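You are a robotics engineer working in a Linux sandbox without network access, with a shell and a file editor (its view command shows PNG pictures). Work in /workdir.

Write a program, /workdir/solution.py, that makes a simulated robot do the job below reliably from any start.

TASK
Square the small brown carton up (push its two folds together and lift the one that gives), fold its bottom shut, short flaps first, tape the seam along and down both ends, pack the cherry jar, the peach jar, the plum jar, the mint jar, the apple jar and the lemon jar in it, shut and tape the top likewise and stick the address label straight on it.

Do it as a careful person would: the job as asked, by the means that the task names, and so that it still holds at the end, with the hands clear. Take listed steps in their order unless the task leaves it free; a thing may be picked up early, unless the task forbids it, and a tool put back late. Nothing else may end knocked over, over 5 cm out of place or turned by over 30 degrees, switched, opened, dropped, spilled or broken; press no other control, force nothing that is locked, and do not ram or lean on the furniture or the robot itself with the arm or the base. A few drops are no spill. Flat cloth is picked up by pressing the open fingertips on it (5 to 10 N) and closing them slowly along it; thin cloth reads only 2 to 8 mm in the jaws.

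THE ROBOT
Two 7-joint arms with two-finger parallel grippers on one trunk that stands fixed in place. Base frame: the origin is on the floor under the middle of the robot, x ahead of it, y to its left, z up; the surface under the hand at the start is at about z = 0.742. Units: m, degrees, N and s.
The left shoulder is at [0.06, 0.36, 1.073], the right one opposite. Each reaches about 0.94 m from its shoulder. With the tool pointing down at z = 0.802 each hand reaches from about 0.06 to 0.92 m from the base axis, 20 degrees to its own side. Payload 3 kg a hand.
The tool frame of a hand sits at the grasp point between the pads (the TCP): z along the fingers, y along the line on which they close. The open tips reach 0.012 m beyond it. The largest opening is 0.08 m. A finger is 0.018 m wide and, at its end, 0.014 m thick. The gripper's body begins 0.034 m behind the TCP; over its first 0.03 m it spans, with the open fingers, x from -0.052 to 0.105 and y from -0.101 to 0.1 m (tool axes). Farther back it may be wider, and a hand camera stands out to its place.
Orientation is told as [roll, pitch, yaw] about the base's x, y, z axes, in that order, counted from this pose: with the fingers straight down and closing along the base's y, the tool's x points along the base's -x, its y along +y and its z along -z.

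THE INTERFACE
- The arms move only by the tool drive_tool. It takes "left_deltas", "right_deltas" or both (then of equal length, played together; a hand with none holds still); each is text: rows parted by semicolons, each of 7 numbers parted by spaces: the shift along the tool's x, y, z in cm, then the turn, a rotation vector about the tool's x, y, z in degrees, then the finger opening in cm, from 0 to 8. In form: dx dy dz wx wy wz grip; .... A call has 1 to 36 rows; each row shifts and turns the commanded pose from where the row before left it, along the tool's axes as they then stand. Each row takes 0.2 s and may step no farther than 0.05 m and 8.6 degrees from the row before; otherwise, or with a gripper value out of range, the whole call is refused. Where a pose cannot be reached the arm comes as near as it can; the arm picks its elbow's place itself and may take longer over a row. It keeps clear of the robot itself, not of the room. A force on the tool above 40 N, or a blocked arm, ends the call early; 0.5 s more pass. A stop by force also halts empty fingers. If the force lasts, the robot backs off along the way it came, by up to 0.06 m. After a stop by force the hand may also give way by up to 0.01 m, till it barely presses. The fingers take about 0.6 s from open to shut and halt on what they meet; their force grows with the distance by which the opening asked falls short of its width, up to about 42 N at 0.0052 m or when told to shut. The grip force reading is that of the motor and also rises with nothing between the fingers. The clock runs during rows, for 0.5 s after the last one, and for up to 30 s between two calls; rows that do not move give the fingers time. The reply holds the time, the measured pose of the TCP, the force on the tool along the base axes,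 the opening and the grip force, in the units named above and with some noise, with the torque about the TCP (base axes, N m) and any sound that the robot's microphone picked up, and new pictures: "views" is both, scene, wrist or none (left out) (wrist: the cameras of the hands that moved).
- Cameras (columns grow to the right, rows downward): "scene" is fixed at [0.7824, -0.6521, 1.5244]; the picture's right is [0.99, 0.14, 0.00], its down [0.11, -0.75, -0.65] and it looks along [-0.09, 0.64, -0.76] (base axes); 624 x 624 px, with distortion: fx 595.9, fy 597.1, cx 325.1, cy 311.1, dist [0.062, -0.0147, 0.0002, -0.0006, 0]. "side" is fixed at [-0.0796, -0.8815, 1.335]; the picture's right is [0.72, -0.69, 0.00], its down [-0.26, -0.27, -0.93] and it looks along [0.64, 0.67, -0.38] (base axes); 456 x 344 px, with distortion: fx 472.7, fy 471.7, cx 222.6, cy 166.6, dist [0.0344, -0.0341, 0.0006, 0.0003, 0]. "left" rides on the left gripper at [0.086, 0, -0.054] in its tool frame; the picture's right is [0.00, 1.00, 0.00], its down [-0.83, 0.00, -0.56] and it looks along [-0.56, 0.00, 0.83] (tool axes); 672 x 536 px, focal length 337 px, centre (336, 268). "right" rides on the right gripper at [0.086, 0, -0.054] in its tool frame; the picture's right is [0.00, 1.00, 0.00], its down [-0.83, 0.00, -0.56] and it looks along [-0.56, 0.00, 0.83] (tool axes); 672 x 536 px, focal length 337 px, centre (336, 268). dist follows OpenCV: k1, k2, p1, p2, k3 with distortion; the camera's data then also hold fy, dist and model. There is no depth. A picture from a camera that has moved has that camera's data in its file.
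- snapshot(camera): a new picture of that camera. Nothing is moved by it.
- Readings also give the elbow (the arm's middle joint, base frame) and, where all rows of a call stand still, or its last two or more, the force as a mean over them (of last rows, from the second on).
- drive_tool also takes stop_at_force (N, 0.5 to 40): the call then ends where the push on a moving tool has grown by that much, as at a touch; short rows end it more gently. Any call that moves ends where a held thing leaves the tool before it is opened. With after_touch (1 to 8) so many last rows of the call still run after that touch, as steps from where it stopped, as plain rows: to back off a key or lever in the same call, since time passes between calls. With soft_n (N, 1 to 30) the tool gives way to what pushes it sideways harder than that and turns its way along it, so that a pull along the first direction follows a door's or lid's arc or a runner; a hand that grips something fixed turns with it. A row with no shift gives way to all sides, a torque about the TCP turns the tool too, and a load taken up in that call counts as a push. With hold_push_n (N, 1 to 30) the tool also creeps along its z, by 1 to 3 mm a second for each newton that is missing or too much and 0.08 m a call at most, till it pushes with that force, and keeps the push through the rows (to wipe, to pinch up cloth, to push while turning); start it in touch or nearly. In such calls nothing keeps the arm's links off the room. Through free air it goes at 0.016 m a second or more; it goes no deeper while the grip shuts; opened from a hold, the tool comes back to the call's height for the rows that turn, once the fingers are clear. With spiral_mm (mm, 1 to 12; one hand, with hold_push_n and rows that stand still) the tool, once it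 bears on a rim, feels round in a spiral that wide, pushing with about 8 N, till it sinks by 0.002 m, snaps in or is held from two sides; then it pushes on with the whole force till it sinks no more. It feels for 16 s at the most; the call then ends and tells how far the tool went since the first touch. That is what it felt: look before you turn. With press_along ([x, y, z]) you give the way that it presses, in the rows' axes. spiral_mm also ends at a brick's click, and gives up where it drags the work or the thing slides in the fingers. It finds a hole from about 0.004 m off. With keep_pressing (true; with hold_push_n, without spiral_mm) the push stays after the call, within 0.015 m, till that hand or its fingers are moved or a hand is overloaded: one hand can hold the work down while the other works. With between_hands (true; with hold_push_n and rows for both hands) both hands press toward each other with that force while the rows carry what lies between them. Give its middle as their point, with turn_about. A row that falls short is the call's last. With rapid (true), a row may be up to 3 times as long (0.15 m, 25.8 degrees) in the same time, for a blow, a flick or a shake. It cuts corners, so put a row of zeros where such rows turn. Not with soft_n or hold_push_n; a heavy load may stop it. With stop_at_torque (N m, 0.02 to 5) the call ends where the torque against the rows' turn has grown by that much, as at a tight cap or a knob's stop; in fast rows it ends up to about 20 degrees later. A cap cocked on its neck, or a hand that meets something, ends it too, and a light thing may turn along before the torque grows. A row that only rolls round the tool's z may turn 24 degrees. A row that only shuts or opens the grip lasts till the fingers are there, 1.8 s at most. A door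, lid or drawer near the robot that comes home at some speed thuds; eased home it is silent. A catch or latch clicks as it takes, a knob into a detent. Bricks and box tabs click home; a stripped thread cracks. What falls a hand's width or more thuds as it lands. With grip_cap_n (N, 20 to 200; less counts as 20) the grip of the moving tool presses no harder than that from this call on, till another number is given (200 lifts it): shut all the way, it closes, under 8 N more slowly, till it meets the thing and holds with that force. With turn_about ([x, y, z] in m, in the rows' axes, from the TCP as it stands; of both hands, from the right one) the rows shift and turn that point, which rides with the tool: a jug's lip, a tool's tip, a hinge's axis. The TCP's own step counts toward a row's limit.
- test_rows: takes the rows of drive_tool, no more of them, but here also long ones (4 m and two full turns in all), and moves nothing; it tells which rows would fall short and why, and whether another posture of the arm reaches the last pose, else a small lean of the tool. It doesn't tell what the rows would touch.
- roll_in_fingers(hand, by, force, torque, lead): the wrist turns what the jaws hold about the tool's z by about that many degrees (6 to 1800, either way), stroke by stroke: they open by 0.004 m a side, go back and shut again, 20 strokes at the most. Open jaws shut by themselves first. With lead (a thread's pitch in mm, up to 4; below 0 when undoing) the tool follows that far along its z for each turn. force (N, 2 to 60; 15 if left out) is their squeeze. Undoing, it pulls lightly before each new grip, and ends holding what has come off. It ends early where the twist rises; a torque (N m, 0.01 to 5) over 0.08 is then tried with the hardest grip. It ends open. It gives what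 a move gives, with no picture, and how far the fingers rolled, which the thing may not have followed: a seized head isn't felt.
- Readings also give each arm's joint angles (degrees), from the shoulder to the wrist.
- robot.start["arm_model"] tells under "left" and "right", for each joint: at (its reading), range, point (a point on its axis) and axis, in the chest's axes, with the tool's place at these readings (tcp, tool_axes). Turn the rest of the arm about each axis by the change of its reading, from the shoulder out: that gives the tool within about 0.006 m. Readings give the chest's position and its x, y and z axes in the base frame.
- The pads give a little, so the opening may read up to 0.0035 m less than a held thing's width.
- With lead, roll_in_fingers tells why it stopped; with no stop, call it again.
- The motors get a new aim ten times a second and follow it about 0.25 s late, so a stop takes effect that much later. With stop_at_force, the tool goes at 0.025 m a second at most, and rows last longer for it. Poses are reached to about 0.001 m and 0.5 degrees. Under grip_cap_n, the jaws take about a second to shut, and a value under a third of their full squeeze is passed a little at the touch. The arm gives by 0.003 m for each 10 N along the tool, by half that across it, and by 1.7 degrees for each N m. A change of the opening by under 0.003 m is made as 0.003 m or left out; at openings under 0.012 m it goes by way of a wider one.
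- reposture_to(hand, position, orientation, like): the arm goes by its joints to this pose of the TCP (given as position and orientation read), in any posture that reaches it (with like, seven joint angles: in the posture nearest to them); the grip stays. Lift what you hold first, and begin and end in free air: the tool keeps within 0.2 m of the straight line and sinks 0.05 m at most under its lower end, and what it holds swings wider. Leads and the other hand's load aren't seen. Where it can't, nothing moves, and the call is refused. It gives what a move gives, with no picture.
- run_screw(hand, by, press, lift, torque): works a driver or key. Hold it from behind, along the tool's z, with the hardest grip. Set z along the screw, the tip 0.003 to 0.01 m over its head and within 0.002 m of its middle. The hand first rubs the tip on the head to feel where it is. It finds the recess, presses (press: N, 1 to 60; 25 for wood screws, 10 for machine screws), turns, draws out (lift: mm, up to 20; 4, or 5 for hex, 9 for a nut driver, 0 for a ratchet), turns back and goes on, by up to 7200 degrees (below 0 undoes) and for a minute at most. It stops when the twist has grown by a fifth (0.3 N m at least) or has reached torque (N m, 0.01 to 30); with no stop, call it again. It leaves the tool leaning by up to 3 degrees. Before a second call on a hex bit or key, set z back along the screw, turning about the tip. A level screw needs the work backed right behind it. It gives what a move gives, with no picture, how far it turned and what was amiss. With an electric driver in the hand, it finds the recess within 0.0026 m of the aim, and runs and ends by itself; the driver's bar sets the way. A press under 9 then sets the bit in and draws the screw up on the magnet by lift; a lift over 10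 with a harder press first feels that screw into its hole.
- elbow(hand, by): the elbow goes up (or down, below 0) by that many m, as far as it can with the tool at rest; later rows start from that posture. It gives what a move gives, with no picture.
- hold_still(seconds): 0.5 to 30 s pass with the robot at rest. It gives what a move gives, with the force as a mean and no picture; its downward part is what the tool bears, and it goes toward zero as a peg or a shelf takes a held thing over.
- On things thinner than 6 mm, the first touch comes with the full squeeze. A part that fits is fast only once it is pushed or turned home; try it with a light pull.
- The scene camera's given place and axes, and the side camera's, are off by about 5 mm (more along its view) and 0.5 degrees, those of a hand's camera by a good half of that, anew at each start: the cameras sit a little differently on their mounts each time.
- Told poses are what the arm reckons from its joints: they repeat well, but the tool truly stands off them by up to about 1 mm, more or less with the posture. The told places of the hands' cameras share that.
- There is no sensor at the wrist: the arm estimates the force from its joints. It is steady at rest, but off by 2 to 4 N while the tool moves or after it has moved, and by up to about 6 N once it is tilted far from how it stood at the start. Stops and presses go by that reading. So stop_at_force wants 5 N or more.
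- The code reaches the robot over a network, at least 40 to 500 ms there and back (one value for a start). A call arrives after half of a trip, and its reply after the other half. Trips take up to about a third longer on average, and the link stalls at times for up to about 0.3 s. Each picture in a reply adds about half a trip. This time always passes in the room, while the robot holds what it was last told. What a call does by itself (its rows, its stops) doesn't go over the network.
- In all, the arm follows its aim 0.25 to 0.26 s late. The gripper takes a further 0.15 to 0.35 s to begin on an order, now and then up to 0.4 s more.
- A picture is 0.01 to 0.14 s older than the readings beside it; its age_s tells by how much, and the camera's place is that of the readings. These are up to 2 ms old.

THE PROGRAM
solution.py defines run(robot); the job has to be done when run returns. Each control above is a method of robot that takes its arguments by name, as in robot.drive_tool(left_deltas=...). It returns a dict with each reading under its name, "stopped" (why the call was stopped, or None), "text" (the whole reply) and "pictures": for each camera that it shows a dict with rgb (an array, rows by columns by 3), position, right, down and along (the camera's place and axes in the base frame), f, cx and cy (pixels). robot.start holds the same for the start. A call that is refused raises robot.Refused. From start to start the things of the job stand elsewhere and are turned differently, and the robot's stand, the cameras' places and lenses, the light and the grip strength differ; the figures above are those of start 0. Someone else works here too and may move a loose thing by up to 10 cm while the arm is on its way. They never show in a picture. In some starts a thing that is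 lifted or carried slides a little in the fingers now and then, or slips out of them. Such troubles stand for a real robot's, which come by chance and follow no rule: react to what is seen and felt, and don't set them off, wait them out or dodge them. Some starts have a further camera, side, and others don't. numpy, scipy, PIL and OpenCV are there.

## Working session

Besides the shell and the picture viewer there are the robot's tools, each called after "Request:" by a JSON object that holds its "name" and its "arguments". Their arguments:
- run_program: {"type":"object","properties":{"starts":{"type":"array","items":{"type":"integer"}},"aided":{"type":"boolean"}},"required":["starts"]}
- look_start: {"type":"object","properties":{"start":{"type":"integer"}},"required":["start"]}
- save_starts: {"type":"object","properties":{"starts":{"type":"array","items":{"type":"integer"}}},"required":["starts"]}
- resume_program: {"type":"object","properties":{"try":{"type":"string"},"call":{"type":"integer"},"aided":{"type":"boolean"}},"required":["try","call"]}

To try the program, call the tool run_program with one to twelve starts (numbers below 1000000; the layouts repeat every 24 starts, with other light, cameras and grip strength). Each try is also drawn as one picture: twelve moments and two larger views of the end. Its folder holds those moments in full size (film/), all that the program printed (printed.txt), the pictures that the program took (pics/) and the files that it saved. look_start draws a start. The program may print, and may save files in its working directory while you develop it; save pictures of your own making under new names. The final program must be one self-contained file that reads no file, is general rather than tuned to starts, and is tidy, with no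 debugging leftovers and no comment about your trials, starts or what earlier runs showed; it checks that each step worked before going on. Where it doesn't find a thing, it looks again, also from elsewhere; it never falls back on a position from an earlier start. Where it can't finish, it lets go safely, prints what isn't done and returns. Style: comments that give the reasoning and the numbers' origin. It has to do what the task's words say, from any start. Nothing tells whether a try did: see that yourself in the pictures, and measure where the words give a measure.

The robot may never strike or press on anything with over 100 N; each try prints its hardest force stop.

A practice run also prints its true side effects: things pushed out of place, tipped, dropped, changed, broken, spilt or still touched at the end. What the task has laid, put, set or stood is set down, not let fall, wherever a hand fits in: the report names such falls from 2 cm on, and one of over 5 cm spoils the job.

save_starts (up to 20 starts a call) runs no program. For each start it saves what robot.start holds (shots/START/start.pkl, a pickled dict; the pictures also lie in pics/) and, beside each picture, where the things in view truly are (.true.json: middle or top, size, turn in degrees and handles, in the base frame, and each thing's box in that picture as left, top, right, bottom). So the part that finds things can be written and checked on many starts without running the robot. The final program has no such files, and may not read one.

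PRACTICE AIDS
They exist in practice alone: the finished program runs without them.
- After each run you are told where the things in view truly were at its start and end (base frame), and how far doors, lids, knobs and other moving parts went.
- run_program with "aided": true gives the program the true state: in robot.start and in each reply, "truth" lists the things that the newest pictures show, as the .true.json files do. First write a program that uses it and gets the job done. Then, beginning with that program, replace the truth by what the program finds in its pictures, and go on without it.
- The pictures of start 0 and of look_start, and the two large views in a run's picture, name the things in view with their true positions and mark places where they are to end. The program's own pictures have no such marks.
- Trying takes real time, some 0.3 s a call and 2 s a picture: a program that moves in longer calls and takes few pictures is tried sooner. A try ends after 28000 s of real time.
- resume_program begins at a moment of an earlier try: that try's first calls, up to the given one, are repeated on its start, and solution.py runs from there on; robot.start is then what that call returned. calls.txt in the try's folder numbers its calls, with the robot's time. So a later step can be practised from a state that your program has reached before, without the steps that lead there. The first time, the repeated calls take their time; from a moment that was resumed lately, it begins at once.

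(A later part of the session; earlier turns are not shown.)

```bash
cd /workdir; ls
```

```text
__pycache__
crop.py
kin.py
lg
lib0.py
lib1.py
lib2.py
log.txt
mont.py
pics
rp
runs
shots
sim.py
solution.py
start0
tr.py
v
vt.py
```

```bash
cd /workdir; cat lib1.py; cat solution.py
```

```text
import numpy as np, cv2, time, pickle, json, warnings; warnings.filterwarnings("ignore")
from scipy.spatial.transform import Rotation as Rot
np.set_printoptions(precision=4,suppress=True,linewidth=200)
R0=np.diag([-1.,1.,-1.])
X,Y,Z=np.eye(3)
TZ=0.742
def rpy(r,p,y): return Rot.from_euler('xyz',[r,p,y],degrees=True).as_matrix()@R0
def rot(ax,deg): return Rot.from_rotvec(np.asarray(ax,float)/np.linalg.norm(ax)*np.radians(deg)).as_matrix()
def to_rpy(R): return Rot.from_matrix(R@R0.T).as_euler('xyz',degrees=True)
def V(*a): return np.array(a,float)
def unit(a): return a/np.linalg.norm(a)
def sind(a): return np.sin(np.radians(a))
def cosd(a): return np.cos(np.radians(a))
H2=('left','right')
class Bot:
    def __init__(s,robot):
        s.r=robot; s.last=robot.start; s.grip={h:min(8.0,robot.start[h+'_opening']*100) for h in H2}
        for h in H2:
            if robot.start[h+'_grip_force']>8: s.grip[h]=0.0
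        s.T={}; s.note(robot.start); s.sync()
    def sync(s,hs=H2):
        s.cmd=getattr(s,'cmd',{})
        for h in hs: s.cmd[h]=s.pose(h)
    def note(s,r):
        for t in r.get('truth',[]): s.T[t['name'].replace('small brown ','')]=t
    def pose(s,h): return np.array(s.last[h+'_position']),rpy(*s.last[h+'_orientation'])
    def show(s,hs=H2,tag=''):
        for h in hs: print(' ',tag,h[0],s.last[h+'_position'],s.last[h+'_orientation'],'F',s.last[h+'_wrist_force'],'T',s.last[h+'_torque'],'g',s.last[h+'_opening'],s.last[h+'_grip_force'],[round(q) for q in s.last[h+'_joint angles']],s.last['stopped'] or '',s.last.get('sound',''))
    def path(s,ways,step=0.04,ang=8.0,quiet=False,wait=0,**kw):
        """ways: {hand:[(p,R,g),...]} equal lengths"""
        hs=list(ways); cur={h:s.cmd[h] for h in hs}; seq={h:[] for h in hs}
        for i in range(len(ways[hs[0]])):
            n=1;tg={}
            for h in hs:
                p,R,g=ways[h][i]
                p=cur[h][0] if p is None else np.array(p,float); R=cur[h][1] if R is None else R
                if g is not None: s.grip[h]=g
                rv=Rot.from_matrix(cur[h][1].T@R).as_rotvec(); tg[h]=(p,R,rv)
                n=max(n,int(np.ceil(max(np.linalg.norm(p-cur[h][0])/step,np.degrees(np.linalg.norm(rv))/ang)-1e-6)))
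            for h in hs:
                p,R,rv=tg[h]
                for k in range(1,n+1): seq[h].append((cur[h][0]+(p-cur[h][0])*k/n,cur[h][1]@Rot.from_rotvec(rv*k/n).as_matrix(),s.grip[h]))
                cur[h]=(p,R)
        for h in hs: seq[h]+= [seq[h][-1]]*wait
        N=len(seq[hs[0]]); views=kw.pop('views',None); i=0
        while i<N:
            args={}
            for h in hs:
                p,R=s.cmd[h]; rows=[]
                for q,Q,g in seq[h][i:i+36]:
                    d=R.T@(q-p); w=Rot.from_matrix(R.T@Q).as_rotvec(degrees=True)
                    if np.linalg.norm(d)>0.0495: d*=0.0495/np.linalg.norm(d)
                    if np.linalg.norm(w)>8.55: w*=8.55/np.linalg.norm(w)
                    rows.append(' '.join('%.4f'%v for v in (*(d*100),*w,g))); p=p+R@d; R=R@Rot.from_rotvec(w,degrees=True).as_matrix()
                args[h+'_deltas']='; '.join(rows); s.cmd[h]=(p,R)
            i+=36
            if i>=N and views: args['views']=views
            s.last=s.r.drive_tool(**args,**kw); s.note(s.last)
            if s.last['stopped']:
                s.sync()
                if 'stop_at_force' not in kw: s.show(); raise SystemExit('stopped: '+s.last['stopped'])
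                break
            if 'short' in s.last['text']: print('SHORT',[l for l in s.last['text'].split('\n') if 'short' in l]); s.show(); raise SystemExit('short')
            if 'hold_push_n' in kw or 'soft_n' in kw: s.sync(hs)
        if not quiet: s.show(hs)
        return s.last
    def repost(s,h,p,R,like):
        s.last=s.r.reposture_to(hand=h,position=[float(v) for v in p],orientation=[float(v) for v in to_rpy(R)],like=[float(v) for v in like]); s.show([h],'RP'); s.cmd[h]=s.pose(h)
        if s.last['stopped']: raise SystemExit('stopped')
    def move(s,h,p=None,R=None,g=None,**kw): return s.path({h:[(p,R,g)]},**kw)
    def both(s,l,r,**kw): return s.path({'left':[l],'right':[r]},**kw)
    def snap(s,cam,pr=True):
        r=s.r.snapshot(camera=cam); s.note(r)
        if pr and 'truth' in r:
            print('  snap',cam,'; '.join(''.join(w[:2] for w in t['name'].replace('small brown ','').split()).replace('ca','',1).replace('fl','')+' '+(str(t['now']) if 'now' in t else str(t['centre'])+' yaw %s tilt %s'%(t.get('yaw'),t.get('tilt'))) for t in r['truth'] if 'carton' in t['name'] and 'inside' not in t['name']))
        return r['pictures'][cam]
    def still(s,t=0.5): s.last=s.r.hold_still(seconds=t); s.show(); return s.last
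import builtins
_log=open('log.txt','w')
def print(*a,**k): builtins.print(*a,**k,file=_log,flush=True)
def move_jar(b,h,name,to,yaw=0,yaw2=None):
    c=V(*b.T[name+' jar']['centre']); R=rpy(0,0,yaw); R2=rpy(0,0,yaw if yaw2 is None else yaw2)
    b.move(h,[c[0],c[1],0.86],R,g=7,quiet=True)
    b.move(h,[c[0],c[1],0.785],R,step=0.025,quiet=True)
    b.move(h,g=0,quiet=True,grip_cap_n=25); b.show([h])
    b.path({h:[([c[0],c[1],0.86],R,0),([to[0],to[1],0.86],R2,0)]},quiet=True)
    b.move(h,[to[0],to[1],0.7855],step=0.02,quiet=True,wait=1)
    b.move(h,g=7,quiet=True)
    b.move(h,[to[0],to[1],0.88],quiet=True)
import sys; sys.path.insert(0,'/workdir')
from lib2 import *
def lab(b,cam='scene'):
    b.snap(cam,False); t=b.T.get('address label'); print('    label',t and (t['centre'],t['yaw'],t['tilt'],t.get('foot_top_z'),t['size']),[l for l in b.last['text'].split('\n') if 'heard' in l])
def run(robot,fake=False):
    b=Bot(robot); B=Box((0.6415,0.0218),22,0.8345)
    c=V(0.76,-0.395,0.817); phi=0; t=33; e=rot(Z,phi)@X
    R=rot(Z,phi)@rot(Y,t-90)@rpy(0,0,90); tip=c-e*(0.057-0.015); p=tip-R[:,2]*0.012
    b.repost('left',V(0.6,0.22,1.05),rpy(0,0,-90),[15,5,5,120,0,55,-65])
    b.repost('right',p-e*0.06+Z*0.12,R,[-30,30,35,125,-150,28,40])
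    b.path({'right':[(p-e*0.04,R,3),(p,R,3)]},step=0.02,wait=1); lab(b); b.snap('right',False)
    b.move('right',g=1.4,wait=1,quiet=True); b.move('right',g=0,grip_cap_n=25,wait=2); lab(b); b.snap('right',False)
    b.move('right',p+Z*0.02,step=0.005,wait=1); lab(b); b.snap('side',False)
    b.move('right',p+Z*0.06+e*0.01,step=0.008,wait=1); lab(b); b.snap('side',False)
    b.move('right',p+Z*0.13+e*0.02,step=0.015,wait=1); lab(b); b.snap('side',False); b.snap('right',False)
    R2=rot(Z,B.psi)@rot(Y,t-90)@rpy(0,0,90)
    b.move('right',B.p(-0.045,-0.033,0.13)-R2[:,2]*0.012,R2,step=0.03,wait=2); lab(b); b.snap('side',False); b.snap('right',False)
if __name__=='__main__':
    import sim
    run(sim.Fake(q={'left':[17,30,-15,100,9,51,-174],'right':[-10, -9, 11, 132, 2, 56, 0]}),True)
```

```bash
cd /workdir; cat lib2.py; cat sim.py
```

```text
from lib1 import *
HL,HW,FL=0.107,0.0765,0.076
SG={'left':1,'right':-1}
class Box:
    """carton frame: d along seam (away), n left; z = height of long creases"""
    def __init__(s,c,psi,z): s.c=V(c[0],c[1],z); s.psi=psi; s.Q=rot(Z,psi); s.d=s.Q@X; s.n=s.Q@Y
    def p(s,a,b,h=0): return s.c+s.Q@V(a,b,h)
    def R(s,yaw=0,roll=0,pitch=0): return s.Q@rot(Y,pitch)@rot(X,roll)@rpy(0,0,yaw)
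def box_truth(b,z):
    b.snap('scene'); T=b.T
    t=T['carton']; f=V(*t['centre']); ph=T['carton left wall']['now']
    l=V(*T['carton left wall']['centre']); r=V(*T['carton right wall']['centre']); c=(l+r)/2
    psi=(np.degrees(np.arctan2(*(l-r)[1::-1]))+90)%180-90
    B=Box(c,psi,z); e=(c-f)*[1,1,0]; e=unit(e)*np.sign(e@B.n); B.ds=np.cross(e,Z); print('box',B.c,B.psi,'short normal',np.degrees(np.arctan2(B.ds[1],B.ds[0])))
    return B
def tips(g=0,which=(1,-1)):
    return np.array([[x,s*(g/2+y),0.012] for s in which for x in(-0.009,0.009) for y in(0,0.014)])
def touch(p,nrm,R,T):
    """TCP so that the tip corners T touch the plane (p,nrm), nearest corners at p"""
    t=T@R.T; k=t@nrm; w=np.exp(-(k-k.min())/0.002); m=(w@t)/w.sum()
    return p-m-nrm*(k.min()-m@nrm)
def on_flap(hinge,out,al,s,R,T,side=1,tilt=None):
    """al inward positive; side 1: outer face, -1: inner face"""
    if tilt is not None and al<-tilt:
        f=-out*sind(al)+Z*cosd(al); f2=out*sind(tilt)+Z*cosd(tilt); nrm=out*cosd(tilt)-Z*sind(tilt)
        return touch(hinge+f*FL-f2*(FL-s)+nrm*0.0015,nrm,R,T)
    f=-out*sind(al)+Z*cosd(al); nrm=(out*cosd(al)+Z*sind(al))*side
    return touch(hinge+f*s+nrm*0.0015,nrm,R,T)
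def splay(b,B,top=150):
    def at(h,al,up=0):
        sg=SG[h]; R=B.R(-90*sg,-sg*np.interp(al,[-10,40],[15,0]))
        return (on_flap(B.p(0,sg*HW),B.n*sg,-al,0.06,R,tips(),-1)+Z*up,R,0)
    b.path({h:[at(h,-9,0.08),at(h,-9)] for h in H2})
    b.path({h:[at(h,a) for a in np.arange(0,top+1,10)] for h in H2},wait=8); b.snap('scene')
    b.path({h:[at(h,a) for a in np.arange(top,59,-15)]+[at(h,60,0.1)] for h in H2}); b.snap('scene')
def crease_shorts(b,B,top=112):
    def at(h,al,up=0):
        sg=SG[h]
        R=B.R(-180,-np.interp(al,[0,80],[18,12]),0) if h=='left' else B.R(0,np.interp(al,[0,80],[10,8]),-20)
        return (on_flap(B.p(sg*HL,sg*np.interp(al,[50,95],[0,0.022]),-0.0035),B.ds*sg,al,np.interp(al,[-20,20,100],[0.063,0.055,0.047]),R,tips())+Z*up,R,0)
    b.path({h:[at(h,-24,0.09),at(h,-24)] for h in H2})
    b.path({h:[at(h,a) for a in np.linspace(0,top,12)] for h in H2},wait=12); b.snap('scene')
    b.path({h:[at(h,a) for a in np.arange(top,29,-15)]+[at(h,30,0.1)] for h in H2}); b.snap('scene')

def up(b,hs=H2):
    for h in hs: b.last=b.r.elbow(hand=h,by=0.3)
def close_longs(b,B,rest=-88):
    R=B.R(90,10); hp=touch(B.p(0,-0.074,0.0015),Z,R,tips(0.08))
    b.both((B.p(-0.02,0.2,0.15),B.R(-90,-30),8),(hp+Z*0.1,R,8))
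    b.path({'right':[(hp+Z*0.05,R,8),(hp,R,8),(hp-Z*0.007,R,8)]},step=0.015,wait=2); b.snap('scene')
    def F(h,al,out=0,up=0):
        sg=SG[h]; R=B.R(-90*sg,-sg*np.interp(al,[0,80],[30,40 if sg>0 else 42]))
        s=np.interp(al,[-30,20],[0.062,0.042 if sg>0 else 0.05])
        return (on_flap(B.p(-0.025 if sg>0 else 0.035,HW*sg),B.n*sg,al,s,R,tips(0.08),1,30)+B.n*sg*out+Z*up,R,8)
    b.path({'left':[F('left',rest,0.025,0.06),F('left',rest,0.025)]})
    b.path({'left':[F('left',a) for a in np.linspace(rest,90,19)]+[F('left',90,0,-0.006)]},wait=2); b.snap('scene')
    b.path({'right':[(hp+Z*0.05-B.n*0.02,R,8),F('right',rest,0.025,0.06),F('right',rest,0.025)]})
    b.path({'right':[F('right',a) for a in np.linspace(rest,90,19)]+[F('right',90,0,-0.003)]},wait=2); b.snap('scene')
    p0,R0,_=F('right',90,0,-0.003); piv=B.p(0.035-0.047,-(HW-0.05),0.0015)
    def tw(a,lift,dz=0):
        Q=rot(Z,a)@rot(B.n,-lift); return (piv+Q@(p0-piv)+Z*dz,Q@R0,8)
    b.path({'right':[tw(0,3),tw(8,3),tw(16,3),tw(24,3),tw(33,3),tw(33,0),tw(33,0,-0.005)]},wait=2); b.snap('scene')
    b.path({'left':[F('left',90,0.01,0.015),F('left',90,0.12,0.08)]}); b.snap('scene'); b.still()

GU=0.05
ROLLER=V(0.232-GU,0.035,0); RR=0.0115
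def gun_R(B,th):
    u=B.d*cosd(th)-Z*sind(th); v=-Z*cosd(th)-B.d*sind(th)
    return np.column_stack([u,-v,-B.n])
def gun_at(B,a,h,th,y=0):
    R=gun_R(B,th); return (B.p(a,y,h)-R@ROLLER,R,0)
def take_gun(b,c,yaw):
    Q=rot(Z,yaw); R=rpy(0,0,yaw-180); p=V(c[0],c[1],0.771)+Q@V(GU,0,0)
    b.repost('left',p+Z*0.2,R,[12,28,-10,100,8,55,-172]); b.path({'left':[(p+Z*0.05,R,5),(p,R,5)]},step=0.025,wait=1)
    b.move('left',g=0,grip_cap_n=200,wait=2)
    b.path({'left':[(p+Z*0.02,R,0)]},step=0.01,quiet=True);b.move('left',p+Z*0.15,step=0.03); return p,R
def heard(b): print('   ',[l for l in b.last['text'].split('\n') if 'heard' in l])
def gunchk(b):
    b.T.pop('red tape gun',None); b.snap('scene',False); t=b.T.get('red tape gun')
    if t: p,R=b.pose('left'); print('    gun',(R.T@(V(*t['centre'])-p)*1000).round(),(R.T@(V(*t['handles'][0])-p)*1000).round(),t['yaw'],t['tilt'],'ctn',b.T['carton']['centre'],b.T['carton']['yaw'])
def tape(b,B,tail=0.055):
    gunchk(b)
    b.path({'left':[(V(0.62,0.27,1.1),rot(Y,35)@b.cmd['left'][1],0),gun_at(B,-0.125,0.06,90,0.08)]}); gunchk(b)
    b.path({'left':[gun_at(B,-0.135,0.03,90),gun_at(B,-0.135,-tail,90)]})
    b.path({'left':[gun_at(B,-.113,-tail,90)]},step=0.005,wait=2); heard(b); gunchk(b)
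    b.path({'left':[gun_at(B,-.113,-0.008,90)]},step=0.008,wait=2); heard(b)
    b.path({'left':[gun_at(B,-.115,.004,92),gun_at(B,-.113,.012,94),gun_at(B,-.107,.016,96),gun_at(B,-.099,.015,98),gun_at(B,-.097,.012,100)]},step=0.008,wait=2); heard(b); gunchk(b)
    b.path({'left':[gun_at(B,-.075,.0105,100)]},step=0.008,wait=2); heard(b); gunchk(b)
    R=B.R(90,38); hp=touch(B.p(0.0,-0.068,0.0015),Z,R,tips(0.08))
    p,R0=b.cmd['right']
    b.path({'right':[(p+V(0,0,.02),R0,8),(hp+Z*0.025,R,8),(hp,R,8),(hp-Z*0.005,R,8)]},step=0.02,wait=2)
    b.path({'left':[gun_at(B,.0,.0105,104),gun_at(B,.05,.0095,115),gun_at(B,.095,.008,138)]},step=0.012,ang=5,wait=2); heard(b); gunchk(b)
    b.path({'left':[gun_at(B,.108,.009,138),gun_at(B,.12,.01,138),gun_at(B,.126,.004,138),gun_at(B,.125,-.008,138),gun_at(B,.117,-.016,138)]},step=0.005,wait=2); heard(b)
    for h in (-.035,-tail): b.path({'left':[gun_at(B,.116,h,138)]},step=0.007,wait=2); heard(b)
    gunchk(b)
    for th,a in ((134,.116),(130,.117),(126,.119),(122,.121),(118,.122),(114,.123)):
        b.path({'left':[gun_at(B,a,-tail,th)]},ang=2,wait=2); heard(b)
        if 'snap' in b.last['text']: break
    b.path({'left':[gun_at(B,.135,-tail,th),gun_at(B,.14,0.04,115)]},step=0.02); heard(b)
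    b.path({'left':[gun_at(B,.05,0.08,90,0.1)]}); heard(b); gunchk(b)
    return hp,R
def flip_pose(h,c,psi,roll,pre,g=4):
    sg=SG[h]; Q=rot(Z,psi)@rot(Y,roll)
    R=np.column_stack([-Z,X*sg,-Y*sg])
    return (c+Q@V(0,sg*(0.078+0.012-pre),0),Q@R,g)
def lay(b,B,c2,psi2):
    c=B.p(-0.068,0,-0.024); c2=V(c2[0],c2[1],TZ+0.1085+0.068)
    for h in H2:
        p,R,_=flip_pose(h,c+Z*0.15,B.psi,0,-0.04); b.repost(h,p,R,[15,25,0,125,120,70,-160] if h=='left' else [-10,45,20,90,65,85,-130])
    W=lambda *a:{h:[flip_pose(h,*x) for x in a] for h in H2}
    b.path(W((c,B.psi,0,-0.025),(c,B.psi,0,-0.006)),step=0.025)
    b.path(W((c,B.psi,0,0.005)),step=0.003,wait=2); b.snap('scene')
    pts=[]
    for r in np.linspace(0,90,13):
        t=r/90; p=c+(c2-c)*t; p[2]=TZ+0.02+0.1765*sind(r)+0.143*cosd(r); pts.append((p,B.psi+(psi2-B.psi)*t,r,0.005))
    b.path(W(*pts),step=0.02,wait=1); b.snap('scene')
    b.path(W((c2,psi2,90,0.005)),step=0.005,wait=2); b.snap('scene')
    b.path(W((c2,psi2,90,-0.006)),step=0.004); b.path(W((c2+Z*0.02,psi2,90,-0.03),(c2+Z*0.12,psi2,90,-0.05))); b.snap('scene')
    return c2
def stand(b,c2,psi2,B2):
    Q=rot(Z,psi2); Rh=Q@rot(Y,-90)@rpy(0,0,180); p0=c2+Q@V(-0.143+0.022,HW,0); p0[2]=TZ+0.1085+0.01
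    b.repost('right',V(0.5,-0.33,1.08),rpy(0,0,0),[2,-9,4,128,0,61,6])
    b.repost('left',V(0.48,0.2,1.08),rpy(0,0,-90),[20,-10,5,135,0,55,-60]); b.repost('left',p0+Q@V(-0.08,0.02,0.12),Rh,[50,32,0,135,-120,85,-14])
    b.path({'left':[(p0+Q@V(-0.05,0,0),Rh,4),(p0,Rh,4)]},step=0.02,wait=1); b.move('left',g=0,grip_cap_n=25,wait=2); b.snap('scene')
    p1=B2.p(0.01,HW,FL-0.022); pts=[]
    for r in np.linspace(0,90,13):
        t=r/90; p=p0+(p1-p0)*t; p[2]=TZ+0.025+0.1185*cosd(r)+0.1465*sind(r)
        pts.append((p,rot(Z,psi2+(B2.psi-psi2)*t)@rot(Y,r-90)@rpy(0,0,180),0))
    b.path({'left':pts},step=0.02,wait=1); b.snap('scene')
    b.move('left',p1,step=0.006,wait=2); b.snap('scene')
    b.move('left',g=3); b.move('left',p1+Z*0.08); b.snap('scene')
def jars(b,cam='scene'):
    b.snap(cam,False); print('    ',' '.join('%s %s t%s'%(k[:3],t['centre'],t.get('tilt')) for k,t in b.T.items() if 'jar' in k and abs(t['centre'][1])<0.2),b.T['carton']['centre'],b.T['carton']['yaw'])
def pack_one(b,B,h,name,a,n,yaw,lean,push=0,ypick=0,lean_pick=None):
    sg=SG[h]; c=V(*b.T[name+' jar']['centre']); up=0.004 if a==0 else 0.0035
    L=rot(Y,-lean)
    Rp=rpy(0,0,ypick)@L; p=V(c[0],c[1],0.798+up)
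    b.path({h:[(V(c[0],c[1],0.93),Rp,6.4),(p+Z*0.03,Rp,6.4)]},quiet=True)
    b.move(h,p,step=0.015,quiet=True,wait=1); b.move(h,g=0,grip_cap_n=40,wait=2)
    R=B.R(yaw)@L; floor=0.745 if a==0 else 0.748; z=floor+0.056+up-B.c[2]
    b.path({h:[(p+Z*0.02,Rp,0)]},step=0.01,quiet=True)
    b.path({h:[(V(c[0],c[1],0.93),Rp,0),(B.p(a*0.9,sg*0.25,0.11),rpy(0,0,(ypick+yaw+B.psi)/2)@L,0),(B.p(a*0.9,sg*0.16,0.11),R,0),(B.p(a*0.9,n,0.11),R,0),(B.p(a,n,0.06),R,0)]},wait=2)
    b.snap(h,False)
    b.move(h,B.p(a,n,z+0.006),step=0.012,wait=2)
    b.move(h,B.p(a,n,z),step=0.003,wait=2)
    b.move(h,g=5.4,wait=1); b.move(h,B.p(a,n,z+0.025),step=0.012,quiet=True); jars(b,h)
    if push:
        b.path({h:[(B.p(a,n-push*0.045,z+0.025),B.R(yaw)@L,0),(B.p(a,n-push*0.045,z),None,0)]},step=0.012,wait=1)
        b.move(h,B.p(a,push*(0.05-0.0385),z),step=0.005,wait=2); jars(b,h)
        b.path({h:[(B.p(a,push*0.005,z),None,0),(B.p(a,push*0.005,z+0.03),None,0)]},quiet=True)
    b.path({h:[(B.p(a*0.8,0,0.1),None,None)]},quiet=True); jars(b,h)
    b.path({h:[(B.p(0,sg*0.15,0.14),rpy(0,0,(yaw+B.psi)*0.7),None),(B.p(0,sg*0.25,0.14),rpy(0,0,(yaw+B.psi)*0.4),None)]},quiet=True)
def wrench(b,h): return V(*b.last[h+'_wrist_force']),V(*b.last[h+'_torque'])
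def tape2(b,B,tail=0.05,fake=False):
    def feel(pose,vals,dirn,need,tag):
        base=None
        for v in vals:
            b.path({'left':[pose(v)]},step=0.004,wait=2,quiet=True); F,T=wrench(b,'left'); p,R=b.pose('left'); r=R@ROLLER
            arm=np.cross(r,dirn)@B.n; f=F@dirn; t=T@B.n/arm
            if base is None: base=(f,t)
            lag=(p+r-(b.cmd['left'][0]+b.cmd['left'][1]@ROLLER))@dirn
            print('   feel',tag,'%.4f'%v,'f %.1f t %.1f lag %.1f'%(f-base[0],t-base[1],lag*1000),b.last['left_opening'])
            if (t-base[1] if abs(arm)>0.1 else f-base[0])>need: break
        return v
    gunchk(b)
    b.path({'left':[(V(0.62,0.27,1.1),rot(Y,35)@b.cmd['left'][1],0),gun_at(B,-0.125,0.06,90,0.08)]}); gunchk(b)
    b.path({'left':[gun_at(B,-0.138,0.03,90),gun_at(B,-0.138,-tail,90)]})
    a=feel(lambda a:gun_at(B,a,-tail,90),np.arange(-0.13,-0.105,0.002),-B.d,3.3,'near'); da=a+0.113
    if fake: a=-.113; da=0
    b.path({'left':[gun_at(B,a,-0.008,90)]},step=0.008,wait=2); heard(b)
    b.path({'left':[gun_at(B,da+x,h,t) for x,h,t in((-.115,.004,92),(-.113,.012,94),(-.107,.017,96),(-.099,.017,98),(-.097,.016,100))]},step=0.008,wait=2); heard(b); gunchk(b)
    h0=feel(lambda h:gun_at(B,da-.097,h,100),np.arange(0.016,0.006,-0.001),Z,6,'top'); dh=0 if fake else h0-0.0105
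    b.path({'left':[gun_at(B,-.075,.0105+dh,100)]},step=0.008,wait=2); heard(b); gunchk(b)
    R=B.R(90,38); hp=touch(B.p(0.0,-0.068,0.0015),Z,R,tips(0.08))
    p,R0=b.cmd['right']
    b.path({'right':[(p+V(0,0,.02),R0,8),(hp+Z*0.025,R,8),(hp,R,8),(hp-Z*0.005,R,8)]},step=0.02,wait=2)
    b.path({'left':[gun_at(B,.0,.0105+dh,104),gun_at(B,.05,.0095+dh,115),gun_at(B,.095,.008+dh,138)]},step=0.012,ang=5,wait=2); heard(b); gunchk(b)
    b.path({'left':[gun_at(B,.108,.009,138),gun_at(B,.12,.01,138),gun_at(B,.126,.004,138),gun_at(B,.126,-.008,138),gun_at(B,.125,-.014,138)]},step=0.005,wait=2); heard(b)
    a=feel(lambda a:gun_at(B,a,-0.014,138),np.arange(0.125,0.11,-0.0015),B.d,5,'far')
    if fake: a=.116
    b.path({'left':[gun_at(B,a,-tail,138)]},step=0.007,wait=2); heard(b)
    gunchk(b)
    for th,x in ((134,0),(130,.001),(126,.003),(122,.005),(118,.006),(114,.007)):
        b.path({'left':[gun_at(B,a+x,-tail,th)]},ang=2,wait=2); heard(b)
        if 'snap' in b.last['text']: break
    b.path({'left':[gun_at(B,.133,-tail,th),gun_at(B,.135,0.04,115)]},step=0.02); heard(b)
    b.path({'left':[gun_at(B,.05,0.08,90,0.1)]}); heard(b); gunchk(b)
    return hp,R
"""offline kinematic stand-in for the robot: postures, reach, arm-arm and arm-wall clearance"""
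import numpy as np, kin
from kin import Rot,Arm,rot
from scipy.spatial import cKDTree
R0=np.diag([-1.,1,-1])
def boxpts(x,y,z,d=0.008):
    g=[np.linspace(a,b,max(2,int((b-a)/d)+1)) for a,b in(x,y,z)]
    P=np.stack(np.meshgrid(*g,indexing='ij'),-1).reshape(-1,3)
    on=np.zeros(len(P),bool)
    for i in range(3): on|=(P[:,i]==g[i][0])|(P[:,i]==g[i][-1])
    return P[on]
def _body():
    B=boxpts((-.031,.031),(-.1,.1),(-.1,-.034)); B[:,0]*=np.interp(abs(B[:,1]),[0.03,0.1],[1,0.65])
    a=np.linspace(0,6.28,24); W=np.array([[.045*np.cos(t),.045*np.sin(t),z] for t in a for z in np.arange(-.2,-.1,.012)])
    return np.vstack([B,boxpts((-.052,-.028),(-.016,.016),(-.077,-.04)),boxpts((.079,.105),(-.013,.013),(-.075,-.049)),boxpts((.03,.08),(-.01,.01),(-.085,-.07)),W])
BODY=_body()
def fingers(g):
    F=boxpts((-.009,.009),(0,1),(-.034,.012),0.006); F=F[(F[:,1]==0)|(F[:,1]==1)]; F[:,1]=g/2+F[:,1]*np.interp(F[:,2],[-.02,.008],[.026,.014])
    return np.vstack([F,F*[1,-1,1]])
def links(A,q):
    p,R,P,Ax=A.fk(q,True); S=[]
    for a,b,r in((1,2,.06),(2,3,.06)):
        for t in np.linspace(0,1,7): S.append([*(P[a]+(P[b]-P[a])*t),r])
    sg=1 if A.h=='right' else -1; f=-sg*Ax[4]; y=Ax[5]*sg
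    for k in(-.055,0,.055): S.append([*(P[3]+Ax[3]*k),.055])
    for t,k,r in((.34,0,.058),(.3,0,.058),(.25,0,.058),(.2,.02,.055),(.15,.05,.045),(.1,.075,.04),(.05,.085,.042),(0,.08,.05),(0,.04,.048),(0,0,.048)): S.append([*(P[4]+f*t+y*k),r])
    for t in(.03,.07,.11,.14): S.append([*(P[6]-R[:,2]*t),.047])
    return np.array(S),p,R,P
class Fake:
    def __init__(s,start=kin.S,wall=0.53,q=None):
        s.A={h:Arm(h,start) for h in('left','right')}; s.q={h:np.array(q[h] if q else start[h+'_joint angles'],float) for h in s.A}
        s.g={h:0.08 for h in s.A}; s.cmd={h:s.A[h].fk(s.q[h]) for h in s.A}; s.wall=wall; s.start=s.reply(); s.extra=None; s.env=None; s.n=0; s.verbose=True
    def reply(s):
        r={'stopped':None,'text':'','clock':0,'pictures':{}}
        for h in s.A:
            p,R=s.cmd[h]; r[h+'_position']=list(np.round(p,4)); r[h+'_orientation']=list(Rot.from_matrix(R@R0.T).as_euler('xyz',degrees=True))
            r[h+'_wrist_force']=r[h+'_torque']=[0,0,0]; r[h+'_opening']=s.g[h]; r[h+'_grip_force']=0; r[h+'_joint angles']=list(s.q[h]); r[h+'_elbow']=list(s.A[h].fk(s.q[h],True)[2][3])
        return r
    def measure(s,m):
        L={h:links(s.A[h],s.q[h]) for h in s.A}; H={h:np.vstack([BODY,fingers(s.g[h])])@L[h][2].T+L[h][1] for h in s.A}
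        if s.extra is not None: H['left']=np.vstack([H['left'],s.extra@L['left'][2].T+L['left'][1]])
        l,r=L['left'][0],L['right'][0]
        d=min((np.linalg.norm(l[:,None,:3]-r[None,:,:3],axis=2)-l[:,3:]-r[:,3]).min(),(cKDTree(H['left']).query(r[:,:3])[0]-r[:,3]).min(),(cKDTree(H['right']).query(l[:,:3])[0]-l[:,3]).min(),cKDTree(H['left']).query(H['right'][::2])[0].min())
        v={'arms':d,'wall':s.wall-max((l[7:,1]+l[7:,3]).max(),H['left'][:,1].max())}
        for h in s.A:
            v[h[0]+'lim']=np.minimum(s.q[h]-s.A[h].lim[:,0],s.A[h].lim[:,1]-s.q[h]).min()/1000; v[h[0]+'q4']=s.q[h][3]/1000; v[h[0]+'q6']=s.q[h][5]/1000
            v[h[0]+'z']=min(H[h][:len(BODY),2].min(),(L[h][0][:,2]-L[h][0][:,3]).min())-0.742
            if s.env: v[h[0]+'env']=s.env(H[h][:len(BODY)])
        for k in v: m[k]=min(m.get(k,9),v[k])
    def say(s,m,tag):
        s.n+=1
        if s.verbose: print('%3d'%s.n,tag,' '.join('%s %d'%(k,v*1000) for k,v in m.items() if k in('arms','wall') or (k[0] in tag and v<{'lim':.012,'q4':.055,'q6':.012,'z':.08,'env':.02}[k[1:]])),*[h[0]+str(np.round(s.q[h]).astype(int).tolist()).replace(' ','') for h in s.A if h[0] in tag])
    def drive_tool(s,left_deltas=None,right_deltas=None,**k):
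        rows={h:[[float(v) for v in r.split()] for r in d.split(';')] for h,d in(('left',left_deltas),('right',right_deltas)) if d}; m={}; bad=''
        for i in range(len(next(iter(rows.values())))):
            for h in rows:
                r=rows[h][i]; p,R=s.cmd[h]
                for t in(.5,1):
                    c=(p+R@np.array(r[:3])/100*t,R@Rot.from_rotvec(np.array(r[3:6])*t,degrees=True).as_matrix())
                    s.q[h],ok=s.A[h].ik(*c,s.q[h])
                s.cmd[h]=c; s.g[h]=r[6]/100
                if not ok and h not in bad: bad+=' FAIL %s ROW %d'%(h,i)
            s.measure(m)
        s.say(m,''.join(h[0] for h in rows)+bad.upper()); return s.reply()
    def elbow(s,hand,by):
        A=s.A[hand]; q=s.q[hand]; z0=A.fk(q,True)[2][3][2]; m={}
        for _ in range(150):
            p,R,P,Ax=A.fk(q,True); n=np.linalg.svd(np.vstack([np.cross(Ax,p-P).T,Ax.T]))[2][-1]
            c=[A.ik(*s.cmd[hand],q+sg*2*n)[0] for sg in(1,-1)]; zs=[A.fk(x,True)[2][3][2]*np.sign(by) for x in c]; i=int(np.argmax(zs))
            if zs[i]<=P[3][2]*np.sign(by)+1e-5 or abs(P[3][2]-z0)>=abs(by): break
            q=c[i]
        s.q[hand]=q; s.measure(m); s.say(m,hand[0]+' ELBOW'); return s.reply()
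    def reposture_to(s,hand,position,orientation,like):
        c=(np.array(position),kin.rpy(*orientation)); q,ok=s.A[hand].ik(*c,np.array(like,float),pull=np.array(like,float)); q0=s.q[hand]; m={}
        for t in np.linspace(0,1,10): s.q[hand]=q0+(q-q0)*t; s.measure(m)
        s.cmd[hand]=c; s.say(m,hand[0]+' REPOST'+('' if ok else ' FAIL')); return s.reply()
    def hold_still(s,seconds): return s.reply()
    def snapshot(s,camera): return {'pictures':{camera:None}}

GUN=np.vstack([boxpts((-.11,.015),(-.011,.011),(-.018,.018)),boxpts((.0,.125),(-.045,.015),(.022,.028)),np.array([[.081+.051*np.cos(t),-.023+.051*np.sin(t),z] for t in np.linspace(0,6.28,30) for z in(-.026,0,.022)]),boxpts((.125,.194),(.01,.047),(-.027,.028))])
def clear(ql,qr,extra=None,g=(0.022,0.08)):
    f=Fake(q={'left':ql,'right':qr}); f.extra=extra; f.g={'left':g[0],'right':g[1]}; m={}; f.measure(m); return round(m['arms']*1000),round(m['wall']*1000)
def why(ql,qr,g=(0.08,0.08),extra=None):
    A={h:Arm(h) for h in('left','right')}; q={'left':np.array(ql,float),'right':np.array(qr,float)}; g=dict(zip(A,g))
    L={h:links(A[h],q[h]) for h in A}; T={h:np.vstack([BODY,fingers(g[h])]) for h in A}
    if extra is not None: T['left']=np.vstack([T['left'],extra])
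    H={h:T[h]@L[h][2].T+L[h][1] for h in A}; l,r=L['left'][0],L['right'][0]
    D=np.linalg.norm(l[:,None,:3]-r[None,:,:3],axis=2)-l[:,3:]-r[:,3]; print('link-link %d'%(D.min()*1000),np.unravel_index(D.argmin(),D.shape),end='; ')
    for a,b,S in(('left','right',r),('right','left',l)):
        d,i=cKDTree(H[a]).query(S[:,:3]); d=d-S[:,3]; k=d.argmin(); print(a,'hand',T[a][i[k]].round(3),'-link',k,'%d'%(d[k]*1000),end='; ')
    d,i=cKDTree(H['left']).query(H['right']); k=d.argmin(); print('hands %d'%(d[k]*1000),T['left'][i[k]].round(3),T['right'][k].round(3))
```

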